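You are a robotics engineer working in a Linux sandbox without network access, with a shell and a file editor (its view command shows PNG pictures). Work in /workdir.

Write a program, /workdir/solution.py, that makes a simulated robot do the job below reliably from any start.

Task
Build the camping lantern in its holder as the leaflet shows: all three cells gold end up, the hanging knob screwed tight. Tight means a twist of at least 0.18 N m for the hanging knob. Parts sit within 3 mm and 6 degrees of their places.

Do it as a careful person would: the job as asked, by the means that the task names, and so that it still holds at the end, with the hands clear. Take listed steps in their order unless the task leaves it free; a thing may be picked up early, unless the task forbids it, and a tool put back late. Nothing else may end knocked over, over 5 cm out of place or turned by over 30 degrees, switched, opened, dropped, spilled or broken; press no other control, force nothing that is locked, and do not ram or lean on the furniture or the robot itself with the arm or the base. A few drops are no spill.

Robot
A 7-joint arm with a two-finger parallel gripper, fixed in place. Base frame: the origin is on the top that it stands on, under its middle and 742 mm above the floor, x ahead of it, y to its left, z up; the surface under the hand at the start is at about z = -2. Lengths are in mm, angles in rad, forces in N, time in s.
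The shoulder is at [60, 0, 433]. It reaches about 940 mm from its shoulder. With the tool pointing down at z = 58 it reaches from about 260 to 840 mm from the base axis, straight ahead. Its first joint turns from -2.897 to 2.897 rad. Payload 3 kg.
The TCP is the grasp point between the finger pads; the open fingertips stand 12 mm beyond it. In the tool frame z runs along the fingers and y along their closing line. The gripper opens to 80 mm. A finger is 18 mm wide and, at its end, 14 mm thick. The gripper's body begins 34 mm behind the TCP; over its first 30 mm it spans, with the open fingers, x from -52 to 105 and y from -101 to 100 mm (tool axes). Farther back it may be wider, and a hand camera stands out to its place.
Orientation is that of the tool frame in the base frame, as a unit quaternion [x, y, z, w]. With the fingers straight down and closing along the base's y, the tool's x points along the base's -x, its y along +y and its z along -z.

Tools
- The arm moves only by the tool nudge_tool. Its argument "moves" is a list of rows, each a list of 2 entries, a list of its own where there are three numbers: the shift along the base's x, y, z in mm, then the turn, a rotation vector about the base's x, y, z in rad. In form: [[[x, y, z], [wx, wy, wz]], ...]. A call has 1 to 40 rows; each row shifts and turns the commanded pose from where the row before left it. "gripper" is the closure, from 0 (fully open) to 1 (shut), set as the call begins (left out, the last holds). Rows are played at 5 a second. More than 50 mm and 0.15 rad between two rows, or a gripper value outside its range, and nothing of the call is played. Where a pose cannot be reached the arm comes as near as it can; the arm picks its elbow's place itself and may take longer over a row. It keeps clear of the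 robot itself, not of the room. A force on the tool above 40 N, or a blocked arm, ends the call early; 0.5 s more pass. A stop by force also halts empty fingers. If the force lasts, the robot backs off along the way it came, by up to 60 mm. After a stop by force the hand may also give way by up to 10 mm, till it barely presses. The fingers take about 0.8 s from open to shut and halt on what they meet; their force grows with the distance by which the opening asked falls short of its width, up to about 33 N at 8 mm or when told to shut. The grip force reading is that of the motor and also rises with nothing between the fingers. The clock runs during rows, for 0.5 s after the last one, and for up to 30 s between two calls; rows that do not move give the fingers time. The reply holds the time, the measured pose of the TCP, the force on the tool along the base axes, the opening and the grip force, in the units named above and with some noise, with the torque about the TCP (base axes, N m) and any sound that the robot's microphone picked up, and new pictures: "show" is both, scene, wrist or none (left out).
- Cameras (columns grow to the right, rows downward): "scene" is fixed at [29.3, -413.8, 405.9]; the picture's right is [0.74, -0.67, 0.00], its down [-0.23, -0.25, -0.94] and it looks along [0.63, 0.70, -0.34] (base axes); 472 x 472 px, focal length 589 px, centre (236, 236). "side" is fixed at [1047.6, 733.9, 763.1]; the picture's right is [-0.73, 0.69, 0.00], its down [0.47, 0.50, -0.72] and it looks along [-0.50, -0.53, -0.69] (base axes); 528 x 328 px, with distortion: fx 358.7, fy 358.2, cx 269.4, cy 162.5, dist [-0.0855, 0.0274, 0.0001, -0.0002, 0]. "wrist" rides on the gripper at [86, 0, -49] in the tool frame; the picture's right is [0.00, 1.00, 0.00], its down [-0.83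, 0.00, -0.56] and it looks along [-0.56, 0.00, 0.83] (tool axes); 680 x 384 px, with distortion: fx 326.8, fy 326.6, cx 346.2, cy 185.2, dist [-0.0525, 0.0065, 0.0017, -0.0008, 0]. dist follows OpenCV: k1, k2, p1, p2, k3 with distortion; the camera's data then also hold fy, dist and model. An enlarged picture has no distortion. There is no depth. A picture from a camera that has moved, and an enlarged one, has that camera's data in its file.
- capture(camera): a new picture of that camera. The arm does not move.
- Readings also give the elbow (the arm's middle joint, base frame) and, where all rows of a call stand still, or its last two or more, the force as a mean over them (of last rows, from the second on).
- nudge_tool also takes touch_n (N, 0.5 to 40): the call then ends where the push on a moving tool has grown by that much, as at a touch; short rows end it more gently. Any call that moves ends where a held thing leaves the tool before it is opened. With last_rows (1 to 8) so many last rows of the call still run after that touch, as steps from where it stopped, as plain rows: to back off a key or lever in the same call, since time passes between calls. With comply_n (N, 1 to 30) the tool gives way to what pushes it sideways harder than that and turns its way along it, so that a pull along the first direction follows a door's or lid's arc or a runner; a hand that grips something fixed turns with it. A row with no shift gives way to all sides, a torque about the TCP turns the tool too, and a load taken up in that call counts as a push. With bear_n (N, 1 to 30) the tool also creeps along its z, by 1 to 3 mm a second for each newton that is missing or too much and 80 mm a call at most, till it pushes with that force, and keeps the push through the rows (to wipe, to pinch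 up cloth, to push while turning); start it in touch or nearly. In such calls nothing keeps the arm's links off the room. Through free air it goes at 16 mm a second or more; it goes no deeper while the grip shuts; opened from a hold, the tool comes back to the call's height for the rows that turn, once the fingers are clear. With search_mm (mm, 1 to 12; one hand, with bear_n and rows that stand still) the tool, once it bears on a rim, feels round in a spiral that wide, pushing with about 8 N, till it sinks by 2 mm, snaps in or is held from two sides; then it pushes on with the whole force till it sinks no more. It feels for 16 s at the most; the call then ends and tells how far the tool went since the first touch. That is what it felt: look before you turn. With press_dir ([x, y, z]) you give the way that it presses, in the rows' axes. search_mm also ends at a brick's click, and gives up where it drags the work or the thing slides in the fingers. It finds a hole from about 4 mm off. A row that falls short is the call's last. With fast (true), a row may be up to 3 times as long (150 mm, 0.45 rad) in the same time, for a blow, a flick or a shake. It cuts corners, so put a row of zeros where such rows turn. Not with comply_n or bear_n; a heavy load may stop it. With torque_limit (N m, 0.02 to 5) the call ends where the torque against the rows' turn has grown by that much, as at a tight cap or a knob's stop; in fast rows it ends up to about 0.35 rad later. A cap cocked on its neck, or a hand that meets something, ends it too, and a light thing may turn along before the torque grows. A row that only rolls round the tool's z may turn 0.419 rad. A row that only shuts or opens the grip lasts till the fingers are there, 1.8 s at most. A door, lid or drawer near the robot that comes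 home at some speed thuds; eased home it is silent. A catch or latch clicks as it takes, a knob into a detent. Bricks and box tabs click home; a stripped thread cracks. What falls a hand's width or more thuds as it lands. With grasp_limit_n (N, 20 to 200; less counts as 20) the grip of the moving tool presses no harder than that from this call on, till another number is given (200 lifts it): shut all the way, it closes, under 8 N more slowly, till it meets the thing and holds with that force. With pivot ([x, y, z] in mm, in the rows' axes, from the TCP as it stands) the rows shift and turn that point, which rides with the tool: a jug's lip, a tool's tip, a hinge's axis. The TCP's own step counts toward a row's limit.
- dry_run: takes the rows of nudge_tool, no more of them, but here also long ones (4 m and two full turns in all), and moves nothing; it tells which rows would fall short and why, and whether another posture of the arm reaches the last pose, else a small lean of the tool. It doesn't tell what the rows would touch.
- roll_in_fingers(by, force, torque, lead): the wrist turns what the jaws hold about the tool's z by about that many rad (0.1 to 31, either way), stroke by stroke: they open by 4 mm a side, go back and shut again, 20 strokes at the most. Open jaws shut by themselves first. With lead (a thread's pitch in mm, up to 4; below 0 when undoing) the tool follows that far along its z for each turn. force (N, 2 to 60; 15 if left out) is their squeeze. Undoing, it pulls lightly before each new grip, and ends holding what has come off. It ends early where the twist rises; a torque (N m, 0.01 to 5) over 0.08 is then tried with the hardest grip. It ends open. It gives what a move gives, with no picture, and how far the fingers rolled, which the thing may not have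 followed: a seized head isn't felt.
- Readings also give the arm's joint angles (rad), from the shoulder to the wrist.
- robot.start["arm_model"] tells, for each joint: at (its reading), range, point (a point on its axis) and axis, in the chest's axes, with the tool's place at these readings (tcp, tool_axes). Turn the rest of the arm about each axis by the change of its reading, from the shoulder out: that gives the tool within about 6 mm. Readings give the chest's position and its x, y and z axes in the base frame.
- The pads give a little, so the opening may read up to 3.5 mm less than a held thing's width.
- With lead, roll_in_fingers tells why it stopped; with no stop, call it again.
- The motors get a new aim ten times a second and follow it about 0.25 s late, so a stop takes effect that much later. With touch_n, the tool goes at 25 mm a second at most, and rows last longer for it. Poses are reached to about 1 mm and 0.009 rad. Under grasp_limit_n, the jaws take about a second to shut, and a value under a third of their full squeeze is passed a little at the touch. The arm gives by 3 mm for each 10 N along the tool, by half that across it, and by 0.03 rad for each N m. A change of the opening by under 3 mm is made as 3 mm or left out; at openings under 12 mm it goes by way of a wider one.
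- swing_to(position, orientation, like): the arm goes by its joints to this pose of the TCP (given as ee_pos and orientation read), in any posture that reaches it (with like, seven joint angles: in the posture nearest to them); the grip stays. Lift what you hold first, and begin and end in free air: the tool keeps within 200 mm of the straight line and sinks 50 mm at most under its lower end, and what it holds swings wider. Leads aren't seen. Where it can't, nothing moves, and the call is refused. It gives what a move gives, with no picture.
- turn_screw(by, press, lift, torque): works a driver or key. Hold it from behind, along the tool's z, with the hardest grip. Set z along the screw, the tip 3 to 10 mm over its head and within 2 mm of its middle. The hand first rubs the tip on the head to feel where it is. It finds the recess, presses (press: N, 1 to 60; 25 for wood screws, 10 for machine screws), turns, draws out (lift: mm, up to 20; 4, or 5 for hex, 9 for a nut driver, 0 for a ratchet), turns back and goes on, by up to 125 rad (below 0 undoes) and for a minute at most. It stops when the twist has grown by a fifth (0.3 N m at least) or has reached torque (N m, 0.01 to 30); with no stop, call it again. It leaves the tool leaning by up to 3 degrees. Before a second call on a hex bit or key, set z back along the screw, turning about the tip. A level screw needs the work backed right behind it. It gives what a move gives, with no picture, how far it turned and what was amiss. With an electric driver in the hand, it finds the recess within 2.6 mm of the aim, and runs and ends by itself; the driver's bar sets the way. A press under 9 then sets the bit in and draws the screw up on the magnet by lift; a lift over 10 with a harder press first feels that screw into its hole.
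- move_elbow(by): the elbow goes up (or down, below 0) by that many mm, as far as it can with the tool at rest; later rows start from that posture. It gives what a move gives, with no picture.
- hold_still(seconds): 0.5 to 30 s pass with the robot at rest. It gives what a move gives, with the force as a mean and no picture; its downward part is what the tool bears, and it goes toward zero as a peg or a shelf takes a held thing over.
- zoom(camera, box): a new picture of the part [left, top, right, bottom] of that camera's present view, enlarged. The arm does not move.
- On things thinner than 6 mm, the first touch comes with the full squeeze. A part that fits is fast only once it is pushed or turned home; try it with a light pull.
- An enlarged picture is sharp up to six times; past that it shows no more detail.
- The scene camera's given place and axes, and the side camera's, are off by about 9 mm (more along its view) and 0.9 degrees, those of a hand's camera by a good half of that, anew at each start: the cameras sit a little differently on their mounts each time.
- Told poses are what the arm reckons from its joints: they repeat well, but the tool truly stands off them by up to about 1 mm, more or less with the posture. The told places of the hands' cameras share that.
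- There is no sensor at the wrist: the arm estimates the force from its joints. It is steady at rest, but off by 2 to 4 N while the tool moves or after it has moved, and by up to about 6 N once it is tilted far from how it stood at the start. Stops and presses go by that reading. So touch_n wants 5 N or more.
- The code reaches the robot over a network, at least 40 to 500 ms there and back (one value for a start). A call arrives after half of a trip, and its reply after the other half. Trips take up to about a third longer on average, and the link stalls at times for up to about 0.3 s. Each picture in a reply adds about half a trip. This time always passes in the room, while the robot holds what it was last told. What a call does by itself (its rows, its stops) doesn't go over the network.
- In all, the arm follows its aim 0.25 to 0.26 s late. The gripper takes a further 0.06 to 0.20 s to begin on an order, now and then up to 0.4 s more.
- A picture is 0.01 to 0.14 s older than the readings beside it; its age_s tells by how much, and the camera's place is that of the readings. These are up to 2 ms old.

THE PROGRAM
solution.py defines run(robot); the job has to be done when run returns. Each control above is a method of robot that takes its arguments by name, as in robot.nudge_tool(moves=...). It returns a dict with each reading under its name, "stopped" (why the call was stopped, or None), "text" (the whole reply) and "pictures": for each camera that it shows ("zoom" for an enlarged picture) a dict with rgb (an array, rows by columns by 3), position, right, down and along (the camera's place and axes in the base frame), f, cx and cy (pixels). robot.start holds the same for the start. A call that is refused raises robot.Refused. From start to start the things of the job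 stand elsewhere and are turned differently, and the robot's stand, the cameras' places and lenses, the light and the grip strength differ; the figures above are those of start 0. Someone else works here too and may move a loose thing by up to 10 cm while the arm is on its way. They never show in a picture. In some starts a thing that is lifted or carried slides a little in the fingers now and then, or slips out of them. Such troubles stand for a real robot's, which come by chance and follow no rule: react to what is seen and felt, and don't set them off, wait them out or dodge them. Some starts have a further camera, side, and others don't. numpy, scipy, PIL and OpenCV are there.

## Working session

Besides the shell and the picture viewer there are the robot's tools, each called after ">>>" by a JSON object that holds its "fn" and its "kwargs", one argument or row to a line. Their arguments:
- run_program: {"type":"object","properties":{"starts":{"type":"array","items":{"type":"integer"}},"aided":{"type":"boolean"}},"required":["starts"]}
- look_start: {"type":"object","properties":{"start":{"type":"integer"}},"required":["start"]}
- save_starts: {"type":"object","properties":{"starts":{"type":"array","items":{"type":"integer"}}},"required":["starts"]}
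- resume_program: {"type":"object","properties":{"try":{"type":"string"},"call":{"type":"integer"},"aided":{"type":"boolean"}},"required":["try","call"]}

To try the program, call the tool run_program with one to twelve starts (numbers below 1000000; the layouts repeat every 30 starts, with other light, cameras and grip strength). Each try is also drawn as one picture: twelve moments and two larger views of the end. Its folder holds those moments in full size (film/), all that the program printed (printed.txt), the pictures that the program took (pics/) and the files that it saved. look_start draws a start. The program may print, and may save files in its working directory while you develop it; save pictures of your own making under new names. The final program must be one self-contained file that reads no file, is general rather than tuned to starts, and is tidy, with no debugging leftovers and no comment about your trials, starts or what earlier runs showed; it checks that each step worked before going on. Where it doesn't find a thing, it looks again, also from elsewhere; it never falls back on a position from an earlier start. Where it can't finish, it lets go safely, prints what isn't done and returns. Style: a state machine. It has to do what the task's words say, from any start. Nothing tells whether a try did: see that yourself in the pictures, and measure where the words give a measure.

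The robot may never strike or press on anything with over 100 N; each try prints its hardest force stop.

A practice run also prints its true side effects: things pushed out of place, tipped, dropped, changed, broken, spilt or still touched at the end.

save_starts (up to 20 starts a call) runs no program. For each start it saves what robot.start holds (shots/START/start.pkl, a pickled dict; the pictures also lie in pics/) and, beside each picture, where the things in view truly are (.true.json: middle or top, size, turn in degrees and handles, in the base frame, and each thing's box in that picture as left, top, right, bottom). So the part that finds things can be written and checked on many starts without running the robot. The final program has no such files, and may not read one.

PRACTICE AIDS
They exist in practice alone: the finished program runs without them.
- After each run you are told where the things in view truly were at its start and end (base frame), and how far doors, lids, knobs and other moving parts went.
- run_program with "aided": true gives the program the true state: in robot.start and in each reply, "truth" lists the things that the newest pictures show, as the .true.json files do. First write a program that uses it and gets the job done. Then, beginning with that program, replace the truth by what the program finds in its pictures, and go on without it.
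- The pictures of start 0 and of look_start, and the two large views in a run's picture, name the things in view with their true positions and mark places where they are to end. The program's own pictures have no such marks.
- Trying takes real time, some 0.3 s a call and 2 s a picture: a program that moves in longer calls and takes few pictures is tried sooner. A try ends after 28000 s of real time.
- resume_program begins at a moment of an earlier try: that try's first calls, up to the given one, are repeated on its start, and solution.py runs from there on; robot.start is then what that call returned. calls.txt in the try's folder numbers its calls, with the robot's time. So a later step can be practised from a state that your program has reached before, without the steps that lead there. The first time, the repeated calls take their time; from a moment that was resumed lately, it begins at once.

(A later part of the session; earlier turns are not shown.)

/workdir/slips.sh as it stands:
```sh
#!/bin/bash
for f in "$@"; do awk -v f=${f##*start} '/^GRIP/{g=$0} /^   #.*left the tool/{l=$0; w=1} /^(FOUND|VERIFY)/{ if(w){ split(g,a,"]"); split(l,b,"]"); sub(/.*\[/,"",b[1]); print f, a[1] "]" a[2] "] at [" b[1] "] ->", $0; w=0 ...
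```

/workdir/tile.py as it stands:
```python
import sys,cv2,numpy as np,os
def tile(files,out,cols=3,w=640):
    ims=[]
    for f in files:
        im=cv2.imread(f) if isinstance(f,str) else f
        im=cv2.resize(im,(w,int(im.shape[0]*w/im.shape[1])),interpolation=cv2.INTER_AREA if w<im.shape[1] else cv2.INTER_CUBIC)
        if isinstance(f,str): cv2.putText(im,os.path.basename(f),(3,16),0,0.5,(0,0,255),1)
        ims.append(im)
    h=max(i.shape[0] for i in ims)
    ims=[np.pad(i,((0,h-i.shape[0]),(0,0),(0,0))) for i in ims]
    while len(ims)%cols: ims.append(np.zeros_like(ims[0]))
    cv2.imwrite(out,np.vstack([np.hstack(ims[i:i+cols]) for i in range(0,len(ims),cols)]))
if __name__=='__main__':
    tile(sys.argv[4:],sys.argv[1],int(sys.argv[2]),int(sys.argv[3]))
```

>>> {"fn": "run_program", "kwargs": {
  "starts": [60,61,62,63,64,65,66,67,68,69,70,71]
}}

```text
start 60: the program ran to its end; ended at 702 s after 342 calls; force stops 0; side effects: none; picture: runs/032_start60/film.png
truly, at the start (base frame, mm): large cell middle [377.0, 231.0, 20.0], turned -133.0 degrees; large cell middle [693.0, 408.0, 20.0], turned -146.0 degrees; large cell middle [786.0, 293.0, 20.0], turned 38.0 degrees; lamp deck middle [819.0, 400.0, 40.0], turned -56.0 degrees; diffuser tube middle [586.0, 15.0, 28.0], turned -30.0 degrees; lantern globe middle [710.0, 133.0, 30.0], turned 168.0 degrees; lantern hood middle [462.0, -50.0, 5.0], turned 159.0 degrees; hanging knob middle [325.0, 154.0, 12.0], turned -39.0 degrees; lantern base middle [602.0, 216.0, 88.0], turned -140.0 degrees
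truly, at the end (base frame, mm): large cell middle [589.0, 233.0, 40.0], turned -16.0 degrees; large cell middle [595.0, 196.0, 40.0], turned -33.0 degrees; large cell middle [622.0, 220.0, 40.0], turned 130.0 degrees; lamp deck middle [602.0, 217.0, 94.0], turned 62.0 degrees; diffuser tube middle [602.0, 218.0, 104.0], turned -17.0 degrees; lantern globe middle [602.0, 218.0, 105.0], turned -179.0 degrees; lantern hood middle [601.0, 216.0, 150.0], turned -172.0 degrees; hanging knob middle [602.0, 216.0, 177.0], turned -87.0 degrees; lantern base middle [602.0, 216.0, 88.0], turned -141.0 degrees
The lantern is built.

start 61: the program ran to its end; ended at 779 s after 331 calls; force stops 0; side effects: none; picture: runs/032_start61/film.png
truly, at the start (base frame, mm): large cell middle [632.0, 253.0, 18.0], turned -58.0 degrees; large cell middle [622.0, 53.0, 18.0], turned -33.0 degrees; large cell middle [675.0, 43.0, 18.0], turned -165.0 degrees; lamp deck middle [820.0, 171.0, 38.0], turned 81.0 degrees; diffuser tube middle [552.0, 48.0, 26.0], turned -33.0 degrees; lantern globe middle [495.0, 266.0, 28.0], turned -128.0 degrees; lantern hood middle [230.0, 268.0, 3.0], turned -18.0 degrees; hanging knob middle [382.0, 235.0, 10.0], turned -47.0 degrees; lantern base middle [529.0, 135.0, 86.0], turned 179.0 degrees
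truly, at the end (base frame, mm): large cell middle [547.0, 124.0, 38.0], turned -43.0 degrees; large cell middle [528.0, 156.0, 38.0], turned 50.0 degrees; large cell middle [510.0, 124.0, 38.0], turned 83.0 degrees; lamp deck middle [529.0, 135.0, 92.0], turned 81.0 degrees; diffuser tube middle [529.0, 135.0, 102.0], turned -32.0 degrees; lantern globe middle [528.0, 135.0, 103.0], turned -143.0 degrees; lantern hood middle [528.0, 135.0, 148.0], turned -63.0 degrees; hanging knob middle [528.0, 135.0, 175.0], turned -98.0 degrees; lantern base middle [528.0, 135.0, 86.0], turned 179.0 degrees; lantern leaflet middle [467.0, -156.0, 125.0], turned 169.0 degrees
The lantern is built.

start 62: the program ran to its end; ended at 739 s after 337 calls; force stops 0; side effects: none; picture: runs/032_start62/film.png
truly, at the start (base frame, mm): large cell middle [621.0, 344.0, 24.0], turned 60.0 degrees; large cell middle [767.0, 289.0, 24.0], turned 22.0 degrees; large cell middle [636.0, 286.0, 24.0], turned -148.0 degrees; lamp deck middle [703.0, 477.0, 45.0], turned 46.0 degrees; diffuser tube middle [583.0, 404.0, 33.0], turned -18.0 degrees; lantern globe middle [496.0, 150.0, 34.0], turned 127.0 degrees; lantern hood middle [310.0, 208.0, 9.0], turned 161.0 degrees; hanging knob middle [337.0, 382.0, 16.0], turned 170.0 degrees; lantern leaflet middle [584.0, -10.0, 132.0], turned -173.0 degrees; lantern base middle [461.0, 298.0, 93.0], turned -175.0 degrees
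truly, at the end (base frame, mm): large cell middle [480.0, 289.0, 44.0], turned 81.0 degrees; large cell middle [444.0, 285.0, 44.0], turned -9.0 degrees; large cell middle [459.0, 318.0, 44.0], turned -15.0 degrees; lamp deck middle [462.0, 298.0, 99.0], turned 65.0 degrees; diffuser tube middle [461.0, 299.0, 109.0], turned -17.0 degrees; lantern globe middle [462.0, 299.0, 110.0], turned 143.0 degrees; lantern hood middle [461.0, 298.0, 155.0], turned 162.0 degrees; hanging knob middle [461.0, 298.0, 182.0], turned 119.0 degrees; lantern base middle [461.0, 298.0, 93.0], turned -174.0 degrees; lantern leaflet middle [584.0, -10.0, 132.0], turned -173.0 degrees
The lantern is built.

start 63: the program ran to its end; ended at 619 s after 314 calls; force stops 0; side effects: hl cell3 on the floor; picture: runs/032_start63/film.png
truly, at the start (base frame, mm): large cell middle [544.0, 86.0, 19.0], turned -95.0 degrees; large cell middle [337.0, 177.0, 19.0], turned -60.0 degrees; large cell middle [443.0, 272.0, 19.0], turned -149.0 degrees; lamp deck middle [343.0, 449.0, 39.0], turned 85.0 degrees; diffuser tube middle [653.0, 56.0, 27.0], turned -111.0 degrees; lantern globe middle [345.0, 297.0, 29.0], turned 58.0 degrees; lantern hood middle [717.0, 317.0, 4.0], turned 110.0 degrees; hanging knob middle [808.0, 81.0, 11.0], turned -104.0 degrees; lantern base middle [557.0, 225.0, 87.0], turned -2.0 degrees; lantern leaflet middle [644.0, 497.0, 126.0], turned -3.0 degrees
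truly, at the end (base frame, mm): large cell middle [540.0, 236.0, 39.0], turned 166.0 degrees; large cell middle [556.0, 204.0, 39.0], turned 40.0 degrees; large cell middle [-328.0, 729.0, -733.0], turned 96.0 degrees; lamp deck middle [343.0, 449.0, 39.0], turned 85.0 degrees; diffuser tube middle [653.0, 56.0, 27.0], turned -111.0 degrees; lantern globe middle [345.0, 297.0, 29.0], turned 58.0 degrees; lantern hood middle [717.0, 317.0, 4.0], turned 110.0 degrees; hanging knob middle [808.0, 81.0, 11.0], turned -104.0 degrees
grip: the cell is no longer where it was
set_down: a swing ended early (the held thing left the tool; the commanded pose is now the measured one)
survey: no cell is to be seen
survey: no cell is to be seen
Not done: cell, lamp deck, diffuser tube, globe, hood, hanging knob

start 64: the program ran to its end; ended at 920 s after 416 calls; force stops 0; side effects: none; picture: runs/032_start64/film.png
truly, at the start (base frame, mm): large cell middle [452.0, 15.0, 18.0], turned -114.0 degrees; large cell middle [358.0, 24.0, 18.0], turned -145.0 degrees; large cell middle [333.0, 217.0, 18.0], turned -24.0 degrees; lamp deck middle [228.0, 178.0, 38.0], turned 71.0 degrees; diffuser tube middle [340.0, 330.0, 26.0], turned 123.0 degrees; lantern globe middle [652.0, 195.0, 28.0], turned -125.0 degrees; lantern hood middle [849.0, 217.0, 3.0], turned 91.0 degrees; hanging knob middle [584.0, 57.0, 10.0], turned -128.0 degrees; lantern leaflet middle [480.0, 504.0, 125.0], turned 2.0 degrees
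truly, at the end (base frame, mm): large cell middle [488.0, 203.0, 38.0], turned 41.0 degrees; large cell middle [505.0, 171.0, 38.0], turned 154.0 degrees; large cell middle [524.0, 201.0, 38.0], turned -57.0 degrees; lamp deck middle [506.0, 191.0, 92.0], turned -145.0 degrees; diffuser tube middle [505.0, 191.0, 102.0], turned 89.0 degrees; lantern globe middle [506.0, 190.0, 104.0], turned -126.0 degrees; lantern hood middle [505.0, 192.0, 149.0], turned -132.0 degrees; hanging knob middle [506.0, 192.0, 176.0], turned -176.0 degrees; lantern base middle [506.0, 192.0, 86.0], turned -3.0 degrees; lantern leaflet middle [480.0, 504.0, 125.0], turned 2.0 degrees
insert: the lamp deck did not go home
grip: the lamp deck is no longer where it was
The lantern is built.

start 65: the program ran to its end; ended at 708 s after 334 calls; force stops 0; side effects: none; picture: runs/032_start65/film.png
truly, at the start (base frame, mm): large cell middle [610.0, -145.0, 20.0], turned -52.0 degrees; large cell middle [521.0, -362.0, 20.0], turned 85.0 degrees; large cell middle [640.0, -310.0, 20.0], turned -125.0 degrees; lamp deck middle [713.0, -431.0, 40.0], turned -102.0 degrees; diffuser tube middle [619.0, 23.0, 28.0], turned -147.0 degrees; lantern globe middle [421.0, 109.0, 30.0], turned 1.0 degrees; lantern hood middle [439.0, -307.0, 5.0], turned 136.0 degrees; hanging knob middle [419.0, -19.0, 12.0], turned 86.0 degrees; lantern base middle [526.0, -209.0, 88.0], turned 137.0 degrees
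truly, at the end (base frame, mm): large cell middle [505.0, -204.0, 40.0], turned 137.0 degrees; large cell middle [539.0, -194.0, 40.0], turned 140.0 degrees; large cell middle [532.0, -229.0, 40.0], turned -61.0 degrees; lamp deck middle [526.0, -209.0, 94.0], turned -87.0 degrees; diffuser tube middle [526.0, -209.0, 104.0], turned -176.0 degrees; lantern globe middle [526.0, -208.0, 106.0], turned -43.0 degrees; lantern hood middle [525.0, -209.0, 151.0], turned 92.0 degrees; hanging knob middle [525.0, -209.0, 178.0], turned 24.0 degrees; lantern base middle [525.0, -209.0, 88.0], turned 137.0 degrees; lantern leaflet middle [376.0, -478.0, 128.0], turned 134.0 degrees
The lantern is built.

start 66: the program ran to its end; ended at 769 s after 343 calls; force stops 0; side effects: none; picture: runs/032_start66/film.png
truly, at the start (base frame, mm): large cell middle [601.0, 166.0, 19.0], turned -54.0 degrees; large cell middle [250.0, -1.0, 19.0], turned 79.0 degrees; large cell middle [370.0, 245.0, 19.0], turned 131.0 degrees; lamp deck middle [546.0, 69.0, 40.0], turned 7.0 degrees; diffuser tube middle [397.0, 334.0, 28.0], turned 7.0 degrees; lantern globe middle [630.0, 363.0, 29.0], turned -48.0 degrees; lantern hood middle [681.0, 481.0, 4.0], turned 53.0 degrees; hanging knob middle [537.0, 425.0, 11.0], turned 136.0 degrees; lantern base middle [484.0, 291.0, 88.0], turned 50.0 degrees
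truly, at the end (base frame, mm): large cell middle [464.0, 285.0, 39.0], turned 108.0 degrees; large cell middle [488.0, 312.0, 39.0], turned 123.0 degrees; large cell middle [500.0, 277.0, 39.0], turned 180.0 degrees; lamp deck middle [484.0, 291.0, 94.0], turned 37.0 degrees; diffuser tube middle [484.0, 291.0, 104.0], turned -9.0 degrees; lantern globe middle [485.0, 291.0, 105.0], turned -49.0 degrees; lantern hood middle [484.0, 291.0, 150.0], turned 82.0 degrees; hanging knob middle [484.0, 291.0, 177.0], turned 133.0 degrees; lantern base middle [484.0, 291.0, 88.0], turned 49.0 degrees
The lantern is built.

start 67: the program ran to its end; ended at 835 s after 392 calls; force stops 0; side effects: none; picture: runs/032_start67/film.png
truly, at the start (base frame, mm): large cell middle [291.0, 423.0, 21.0], turned 90.0 degrees; large cell middle [-11.0, 305.0, 21.0], turned -92.0 degrees; large cell middle [69.0, 435.0, 21.0], turned 107.0 degrees; lamp deck middle [-108.0, 414.0, 42.0], turned -82.0 degrees; diffuser tube middle [376.0, 629.0, 30.0], turned -158.0 degrees; lantern globe middle [281.0, 619.0, 31.0], turned -162.0 degrees; lantern hood middle [163.0, 667.0, 6.0], turned -170.0 degrees; hanging knob middle [376.0, 539.0, 13.0], turned -164.0 degrees; lantern leaflet middle [-76.0, 690.0, 129.0], turned 40.0 degrees; lantern base middle [198.0, 515.0, 90.0], turned 41.0 degrees
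truly, at the end (base frame, mm): large cell middle [178.0, 511.0, 41.0], turned -126.0 degrees; large cell middle [205.0, 535.0, 41.0], turned -59.0 degrees; large cell middle [213.0, 499.0, 41.0], turned 9.0 degrees; lamp deck middle [199.0, 515.0, 96.0], turned -163.0 degrees; diffuser tube middle [198.0, 515.0, 106.0], turned -146.0 degrees; lantern globe middle [198.0, 514.0, 107.0], turned -161.0 degrees; lantern hood middle [198.0, 514.0, 152.0], turned -168.0 degrees; hanging knob middle [198.0, 515.0, 179.0], turned 162.0 degrees; lantern base middle [198.0, 515.0, 90.0], turned 42.0 degrees; lantern leaflet middle [-76.0, 690.0, 129.0], turned 40.0 degrees
grip: the way up ended early (stopped in row 7: the held thing left the tool; the commanded pose is now the measured one)
The lantern is built.

start 68: the program ran to its end; ended at 779 s after 328 calls; force stops 0; side effects: none; picture: runs/032_start68/film.png
truly, at the start (base frame, mm): large cell middle [251.0, 624.0, 20.0], turned 18.0 degrees; large cell middle [512.0, 550.0, 20.0], turned 131.0 degrees; large cell middle [470.0, 403.0, 20.0], turned -174.0 degrees; lamp deck middle [305.0, 742.0, 40.0], turned 150.0 degrees; diffuser tube middle [195.0, 611.0, 28.0], turned -144.0 degrees; lantern globe middle [354.0, 318.0, 30.0], turned -154.0 degrees; lantern hood middle [209.0, 372.0, 5.0], turned -66.0 degrees; hanging knob middle [173.0, 538.0, 12.0], turned -70.0 degrees; lantern base middle [328.0, 463.0, 88.0], turned -142.0 degrees; lantern leaflet middle [614.0, 280.0, 128.0], turned -152.0 degrees
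truly, at the end (base frame, mm): large cell middle [349.0, 465.0, 40.0], turned 41.0 degrees; large cell middle [320.0, 444.0, 40.0], turned 58.0 degrees; large cell middle [315.0, 479.0, 40.0], turned -135.0 degrees; lamp deck middle [328.0, 463.0, 94.0], turned 134.0 degrees; diffuser tube middle [327.0, 463.0, 104.0], turned -159.0 degrees; lantern globe middle [327.0, 463.0, 106.0], turned -125.0 degrees; lantern hood middle [328.0, 462.0, 151.0], turned -81.0 degrees; hanging knob middle [328.0, 463.0, 178.0], turned -123.0 degrees; lantern base middle [328.0, 463.0, 88.0], turned -143.0 degrees
The lantern is built.

start 69: the program ran to its end; ended at 880 s after 370 calls; force stops 0; side effects: none; picture: runs/032_start69/film.png
truly, at the start (base frame, mm): large cell middle [80.0, 612.0, 16.0], turned 117.0 degrees; large cell middle [134.0, 807.0, 16.0], turned -54.0 degrees; large cell middle [124.0, 655.0, 16.0], turned 108.0 degrees; lamp deck middle [193.0, 727.0, 36.0], turned 12.0 degrees; diffuser tube middle [326.0, 446.0, 24.0], turned -133.0 degrees; lantern globe middle [115.0, 351.0, 26.0], turned -163.0 degrees; lantern hood middle [243.0, 321.0, 1.0], turned 74.0 degrees; hanging knob middle [49.0, 555.0, 8.0], turned 163.0 degrees; lantern leaflet middle [514.0, 531.0, 124.0], turned -85.0 degrees; lantern base middle [192.0, 536.0, 84.0], turned -85.0 degrees
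truly, at the end (base frame, mm): large cell middle [171.0, 534.0, 36.0], turned -165.0 degrees; large cell middle [205.0, 519.0, 36.0], turned 50.0 degrees; large cell middle [201.0, 555.0, 36.0], turned 169.0 degrees; lamp deck middle [192.0, 537.0, 90.0], turned 14.0 degrees; diffuser tube middle [192.0, 537.0, 100.0], turned -116.0 degrees; lantern globe middle [192.0, 537.0, 102.0], turned -161.0 degrees; lantern hood middle [192.0, 536.0, 147.0], turned 91.0 degrees; hanging knob middle [192.0, 536.0, 174.0], turned 115.0 degrees; lantern base middle [192.0, 536.0, 84.0], turned -84.0 degrees; lantern leaflet middle [514.0, 531.0, 124.0], turned -85.0 degrees
grip: the cell is no longer where it was
The lantern is built.

start 70: the program ran to its end; ended at 840 s after 352 calls; force stops 0; side effects: none; picture: runs/032_start70/film.png
truly, at the start (base frame, mm): large cell middle [560.0, 193.0, 17.0], turned -12.0 degrees; large cell middle [155.0, 192.0, 17.0], turned 41.0 degrees; large cell middle [491.0, 394.0, 17.0], turned -29.0 degrees; lamp deck middle [269.0, 191.0, 37.0], turned 153.0 degrees; diffuser tube middle [691.0, 126.0, 26.0], turned -89.0 degrees; lantern globe middle [477.0, 151.0, 27.0], turned 132.0 degrees; lantern hood middle [593.0, 514.0, 2.0], turned -44.0 degrees; hanging knob middle [721.0, 322.0, 9.0], turned -177.0 degrees
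truly, at the end (base frame, mm): large cell middle [445.0, 272.0, 37.0], turned 167.0 degrees; large cell middle [479.0, 260.0, 37.0], turned -9.0 degrees; large cell middle [473.0, 295.0, 37.0], turned 3.0 degrees; lamp deck middle [466.0, 276.0, 91.0], turned -89.0 degrees; diffuser tube middle [466.0, 276.0, 102.0], turned -75.0 degrees; lantern globe middle [466.0, 275.0, 103.0], turned 146.0 degrees; lantern hood middle [466.0, 275.0, 148.0], turned -59.0 degrees; hanging knob middle [466.0, 276.0, 175.0], turned 150.0 degrees; lantern base middle [466.0, 276.0, 86.0], turned 40.0 degrees
The lantern is built.

start 71: the program ran to its end; ended at 764 s after 359 calls; force stops 0; side effects: none; picture: runs/032_start71/film.png
truly, at the start (base frame, mm): large cell middle [578.0, 273.0, 23.0], turned 98.0 degrees; large cell middle [285.0, 193.0, 23.0], turned 10.0 degrees; large cell middle [246.0, 346.0, 23.0], turned 111.0 degrees; lamp deck middle [150.0, 397.0, 43.0], turned -90.0 degrees; diffuser tube middle [308.0, 310.0, 31.0], turned 94.0 degrees; lantern globe middle [575.0, 86.0, 33.0], turned -43.0 degrees; lantern hood middle [773.0, 319.0, 8.0], turned 159.0 degrees; hanging knob middle [490.0, 404.0, 15.0], turned 164.0 degrees; lantern base middle [447.0, 272.0, 91.0], turned 1.0 degrees; lantern leaflet middle [387.0, 591.0, 130.0], turned -9.0 degrees
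truly, at the end (base frame, mm): large cell middle [429.0, 283.0, 43.0], turned -121.0 degrees; large cell middle [447.0, 251.0, 43.0], turned -28.0 degrees; large cell middle [466.0, 283.0, 43.0], turned 84.0 degrees; lamp deck middle [448.0, 272.0, 97.0], turned -124.0 degrees; diffuser tube middle [448.0, 271.0, 107.0], turned 76.0 degrees; lantern globe middle [447.0, 271.0, 109.0], turned -14.0 degrees; lantern hood middle [448.0, 272.0, 154.0], turned -172.0 degrees; hanging knob middle [447.0, 272.0, 181.0], turned 128.0 degrees; lantern base middle [447.0, 272.0, 91.0], turned -1.0 degrees; lantern leaflet middle [387.0, 591.0, 130.0], turned -9.0 degrees
grip: the lamp deck is no longer where it was
The lantern is built.
```

```bash
cd /workdir; grep -B42 -m1 'TROUBLE a swing' runs/032_start63/log.txt | grep -v hold_ | cut -c1-190; echo; grep -B32 -m1 'TROUBLE the lamp deck did' runs/032_start64/log.txt | grep -v hold_ | cut -c1-330; grep CAL runs/032_start64/log.txt
```

```text
   #166 nudge 2 {'gripper': 0.58125} t269 [557.7 199.   62.9] F [-0.1  1.3 -1. ] g 33.2  
   #167 nudge 4  t270 [558.  198.8 118.2] F [-0.9 -0.5 -0.7] g 33.3  
STATE verify
  see 169 cell [555.58 204.21  13.  ] d(fwd,left,up) [ 0.11  0.65 -0.38] tilt [0. 0.] m0.77 w0.54 s1.00
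VERIFY cell -0.38
   #170 nudge 3  t273 [570.8 162.7 154.5] F [-0.1  2.3 -1.6] g 33.3  
STATE choose
CHOOSE cell [(4.5, 0)] 2.03 0
STATE inspect
   #171 nudge 2 {'gripper': 0.0} t278 [571.2 162.6 154.4] F [-0.2  2.5 -1.5] g 79.9  
  route [380, 364, 217] 39.59
   #172 swing 0  t280 [570.8 162.7 215.4] F [-0.7  0.9 -0.1] g 79.9 dq0.01 
   #173 swing 0  t283 [512.8 258.5 253.7] F [-1.4  0.3 -1.6] g 79.9 dq0.01 
   #174 swing 0  t285 [473.5 302.9 309. ] F [ 0.6 -0.6 -0.8] g 79.9 dq0.04 
STATE grip
GRIP cell [442.63 271.85  -6.62] [2.36 0.  ] 4.49 [ 0.61  0.37  0.01  2.48 -0.01  0.29 -1.73]
   #177 nudge 2 {'gripper': 0.40625} t295 [473.5 302.9 308.8] F [ 0.6 -0.7 -0.9] g 48.0  
  route [115] 40.93
   #178 swing 0  t297 [470.7 297.  203.6] F [-1.5  0.4 -1. ] g 48.0 dq0.03 
   #179 swing 0  t298 [443.  271.6 147.3] F [1.5 0.7 0.2] g 48.0 dq0.04 
   #180 nudge 16 {'touch_n': 8} t302 [442.7 271.7  76.3] F [ 0.7  0.5 -1. ] g 48.0  
  see 182 cell [442.64 272.07  -6.62] d(fwd,left,up) [ 0.15 -0.17  0.  ] tilt [0. 0.] m0.94 w0.81 s1.00
   #183 nudge 4 {'touch_n': 8} t305 [443.2 272.2  62.7] F [1.5 0.3 0.5] g 48.0  
   #184 nudge 6 {'touch_n': 8} t307 [443.  272.6  37. ] F [2.2 0.4 0.4] g 48.0  
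   #185 nudge 2 {'gripper': 0.73125} t308 [443.  272.6  37.1] F [2.3 0.5 0.4] g 25.2  
   #186 nudge 7  t310 [441.7 271.6 147.2] F [-0.1 -0.1 -2.8] g 25.2  
  hold steady 1.00
  see 188 cell [441.74 271.74 103.03] d(fwd,left,up) [-0.04 -0.32 -0.6 ] tilt [-0.15 -0.07] m1.00 w1.00 s0.49
STATE carry
FIT cell inf 0 None
STATE set_down
  hold steady 1.00
  see 189 cell [441.69 271.86 103.  ] d(fwd,left,up) [ 0.05  0.02 -0.03] tilt [-0.15 -0.07] m1.00 w1.00 s0.49
SETDOWN cell [513.25  61.42  42.73] 0.36
  route [421, 160] 41.23
   #190 swing 0  t314 [442.1 271.5 189.4] F [ 0.6  0.6 -0.7] g 25.2 dq0.01 
   #191 swing 0  t317 [513.6  62.1 189.9] F [ 0.4 -0.6 -1.6] g 25.2 dq0.02 
   #192 swing 0  t318 [513.6  62.5 153.2] F [ 0.8 -0.2  0.7] g 21.4 dq0.02 heard: thud | stopped: the held thing left the tool
TROUBLE a swing ended early (the held thing left the tool; the commanded pose is now the measured one)

   #210 nudge 13 {'touch_n': 6} t356 [507.  190.6 140.9] F [0.3 2.2 1.3] g 19.6  stopped in row 10: touch
  DOWN lamp deck [ 1.   -0.25  6.44]
   #211 nudge 3 {'bear_n': 8, 'search_mm': 3, 'press_dir': [0, 0, -1]} t373 [506.8 192.3 141. ] F [ 0.  -4.5  5.9] g 19.7  the tool went since the first touch: [-0.2, 1.5, 0.1]
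  SEARCH lamp deck [0.73 1.29 6.54]
   #212 nudge 2  t374 [506.4 193.2 143. ] F [ 0.9 -1.7 -3.5] g 19.7  
  hold steady 0.28
  hold slid 0.51
  hold slid 0.56
  see 214 lamp deck [505.13 196.63  54.31] d(fwd,left,up) [-3.04  1.57 -0.76] tilt [-0.15  0.03] m0.28 w0.03 s0.96
   #215 nudge 2 {'touch_n': 7} t377 [506.5 191.5 140.9] F [0.3 0.5 0.3] g 19.7  stopped in row 2: touch
   #216 nudge 6 {'touch_n': 6} t378 [506.5 192.  140.9] F [1.1 0.7 0.6] g 19.7  stopped in row 3: touch
  DOWN lamp deck [-0.09  1.58  6.45]
   #217 nudge 3 {'bear_n': 8, 'search_mm': 3, 'press_dir': [0, 0, -1]} t396 [507.3 193.5 141.4] F [-3.4 -3.5 10. ] g 19.7  the tool went since the first touch: [0.6, 1.5, 0.4]
  SEARCH lamp deck [0.44 2.42 6.95]
   #218 nudge 2  t397 [507.8 193.4 143.7] F [-0.2 -0.3 -3.6] g 19.7  
  hold steady 0.28
  hold slid 0.53
  hold slid 0.57
  see 220 lamp deck [505.38 196.99  55.22] d(fwd,left,up) [-3.19  1.38 -0.62] tilt [0.08 0.3 ] m0.28 w0.03 s0.96
   #221 nudge 2 {'touch_n': 7} t400 [507.4 191.7 141.2] F [ 0.9  2.7 -1.8] g 19.6  
   #222 nudge 6 {'touch_n': 6} t401 [507.5 191.8 140.9] F [ 0.3  1.7 -0.6] g 19.7  stopped in row 2: touch
  DOWN lamp deck [1.45 1.33 6.45]
   #223 nudge 3 {'bear_n': 8, 'search_mm': 3, 'press_dir': [0, 0, -1]} t418 [506.6 190.5 140.5] F [0.6 0.8 6.6] g 19.7  the tool went since the first touch: [-0.9, -1.4, -0.2]
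  SEARCH lamp deck [0.86 0.3  6.05]
   #224 nudge 2  t419 [506.4 190.4 144. ] F [ 1.5  1.2 -2.8] g 19.7  
  hold steady 0.32
  hold slid 0.61
  hold slid 0.59
  see 226 lamp deck [504.33 193.47  53.54] d(fwd,left,up) [-2.44  0.88 -2.27] tilt [-0.04 -0.19] m0.32 w0.08 s0.96
TROUBLE the lamp deck did not go home
CAL [-0.04  1.67  0.28] [ 2.68 -5.97 -6.24] [505.59 191.52  -7.64] 0.98
CAL [-0.6   1.49  0.  ] [ 1.87 -4.47 -6.04] [505.61 191.54  -7.43] 0.94
```

```bash
cd /workdir && grep -A36 -m1 'TROUBLE the lamp deck did' runs/032_start64/log.txt | grep -vE 'hold_|swing|route' | cut -c1-170 | head -14; grep -E 'see.*deck' runs/032_start64/log.txt | cut -c1-150; python3 tile.py /tmp/o.jpg 4 450 $(grep -E 'see.*deck' runs/032_start64/log.txt | awk '{printf "runs/032_start64/m%03d.jpg\n",$2}' | sed -n '3,14p'); ./slips.sh runs/02[34]* runs/032* | cut -c1-130
```

```text
TROUBLE the lamp deck did not go home
STATE recover
   #227 nudge 8  t423 [506.  190.2 277.4] F [ 0.6  1.  -2.7] g 19.6  
STATE set_down
  hold steady 0.36
  hold slid 0.95
  see 229 lamp deck [504.88 190.88 183.57] d(fwd,left,up) [-0.28  0.32 -5.57] tilt [0.29 0.06] m0.95 w0.85 s0.96
SETDOWN lamp deck [454.26  -2.29  91.03] 0.25
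  hold steady 0.98
  see 234 lamp deck [453.89  -1.65 107.81] d(fwd,left,up) [ 0.07 -0.02 -0.1 ] tilt [-0.15 -0.09] m0.98 w0.98 s0.96
   #235 nudge 23 {'touch_n': 8} t437 [454.2  -1.9  96.7] F [1.4 0.1 0.2] g 19.6  
   #236 nudge 10 {'touch_n': 6} t439 [454.4  -2.3  86.9] F [ 0.1 -0.3  1.2] g 19.7  stopped in row 8: touch
   #237 nudge 2 {'gripper': 0.46875} t441 [454.4  -2.3  86.8] F [ 0.2 -0.4  1.4] g 42.7  
   #238 nudge 7  t443 [454.1  -2.5 201. ] F [ 0.5  1.7 -0.9] g 42.7  
  see 64 lamp deck [228.03 177.06  -7.43] d(fwd,left,up) [-2.03  0.36  0.  ] tilt [0. 0.] m0.99 w0.98 s0.93
  see 190 lamp deck [228.18 177.77  -7.43] d(fwd,left,up) [ 0.19 -0.44  0.  ] tilt [0. 0.] m0.98 w0.96 s1.00
  see 196 lamp deck [294.28 177.21 103.93] d(fwd,left,up) [-0.22  0.31  0.9 ] tilt [-0.09 -0.21] m0.98 w0.98 s0.96
  see 206 lamp deck [505.42 192.23 192.69] d(fwd,left,up) [-0.04  0.13  0.05] tilt [ 0.24 -0.24] m0.96 w0.90 s0.96
  see 214 lamp deck [505.13 196.63  54.31] d(fwd,left,up) [-3.04  1.57 -0.76] tilt [-0.15  0.03] m0.28 w0.03 s0.96
  see 220 lamp deck [505.38 196.99  55.22] d(fwd,left,up) [-3.19  1.38 -0.62] tilt [0.08 0.3 ] m0.28 w0.03 s0.96
  see 226 lamp deck [504.33 193.47  53.54] d(fwd,left,up) [-2.44  0.88 -2.27] tilt [-0.04 -0.19] m0.32 w0.08 s0.96
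  see 229 lamp deck [504.88 190.88 183.57] d(fwd,left,up) [-0.28  0.32 -5.57] tilt [0.29 0.06] m0.95 w0.85 s0.96
  see 234 lamp deck [453.89  -1.65 107.81] d(fwd,left,up) [ 0.07 -0.02 -0.1 ] tilt [-0.15 -0.09] m0.98 w0.98 s0.96
  see 247 lamp deck [447.89  -2.68  -7.43] d(fwd,left,up) [-1.56  2.57  0.  ] tilt [0. 0.] m0.04 w0.00 s1.00
  see 254 lamp deck [476.82 -64.81  -7.43] d(fwd,left,up) [-0.24  0.18  0.  ] tilt [0. 0.] m0.77 w0.00 s1.00
  see 263 lamp deck [476.57 -64.18  -7.43] d(fwd,left,up) [-0.12  0.44  0.  ] tilt [0. 0.] m0.95 w0.88 s1.00
  see 269 lamp deck [476.4  -65.03 103.27] d(fwd,left,up) [0.16 0.18 0.92] tilt [ 0.01 -0.02] m0.99 w0.98 s0.96
  see 274 lamp deck [505.56 191.67 192.11] d(fwd,left,up) [ 0.03  0.02 -0.04] tilt [-0.04 -0.05] m0.86 w0.61 s0.96
  see 282 lamp deck [506.04 191.29  46.84] d(fwd,left,up) [ 0.25 -0.43  0.28] tilt [0. 0.] m0.65 w0.00 s1.00
31 GRIP cell [674 42 -7.11] [2.88 0.7 ] at [679 41 149] -> FOUND cell [674 42 -7.11] 0.0
38 GRIP lamp deck [304 742 -6.79] [2.62 0. ] at [304 741 171] -> FOUND lamp deck [297 729 -6.79] 0.0
39 GRIP cell [ 71 670 -9.24] [-0. 0.] at [ 18 435 150] -> FOUND cell [ 74 291 3.76] 1.57
39 GRIP globe [ 18 436 -9.24] [0.52 0. ] at [ 17 436 125] -> FOUND globe [ 17 436 -9.24] 0.0
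39 GRIP globe [ 18 435 -9.24] [0.52 0. ] at [ 17 435 155] -> FOUND globe [ 8.17 539 19] 1.57
39 GRIP globe [ 7.85 539 19] [-1.42 -0.74] at [ 18 469 95] -> FOUND globe [-44 528 19] 1.57
39 GRIP hanging knob [ 48 555 -9.24] [0.26 0. ] at [ 48 554 99] -> FOUND hanging knob [ 48 554 -9.24] 0.0
40 GRIP cell [560 192 -4.3 ] [3.14 0.7 ] at [418 271 134] -> FOUND cell [281 249 8.7] 1.57
40 GRIP globe [477 151 -4.3 ] [1.57 0. ] at [478 151 289 ] -> FOUND globe [583 119 24 ] 1.57
41 GRIP cell [246 346 -5.38] [-2.09 0.7 ] at [399 345 194] -> FOUND cell [234 452 7.62] 1.57
41 GRIP globe [575 85 -5.38] [-0. 0.] at [575 85 146] -> FOUND globe [582 106 -5.38] 0.0
45 GRIP cell [454 467 -6.85] [-2.88 0.7 ] at [460 469 99] -> FOUND cell [457 474 6.15] 1.57
45 GRIP diffuser tube [361 465 -6.85] [-0. 0.] at [361 464 170] -> FOUND diffuser tube [391 477 8.15] 1.57
51 GRIP cell [392 148 -9.51] [1.31 0.7 ] at [392 144 193] -> FOUND cell [369 194 -9.51] 0.0
52 GRIP cell [ 295 -568 -0.97] [1.31 0.7 ] at [ 294 -573 123] -> FOUND cell [ 500 -292 12] 1.57
67 GRIP cell [ 68 434 -4.09] [-1.05 0.7 ] at [ 66 438 152] -> FOUND cell [ 35 411 8.91] 1.57
```

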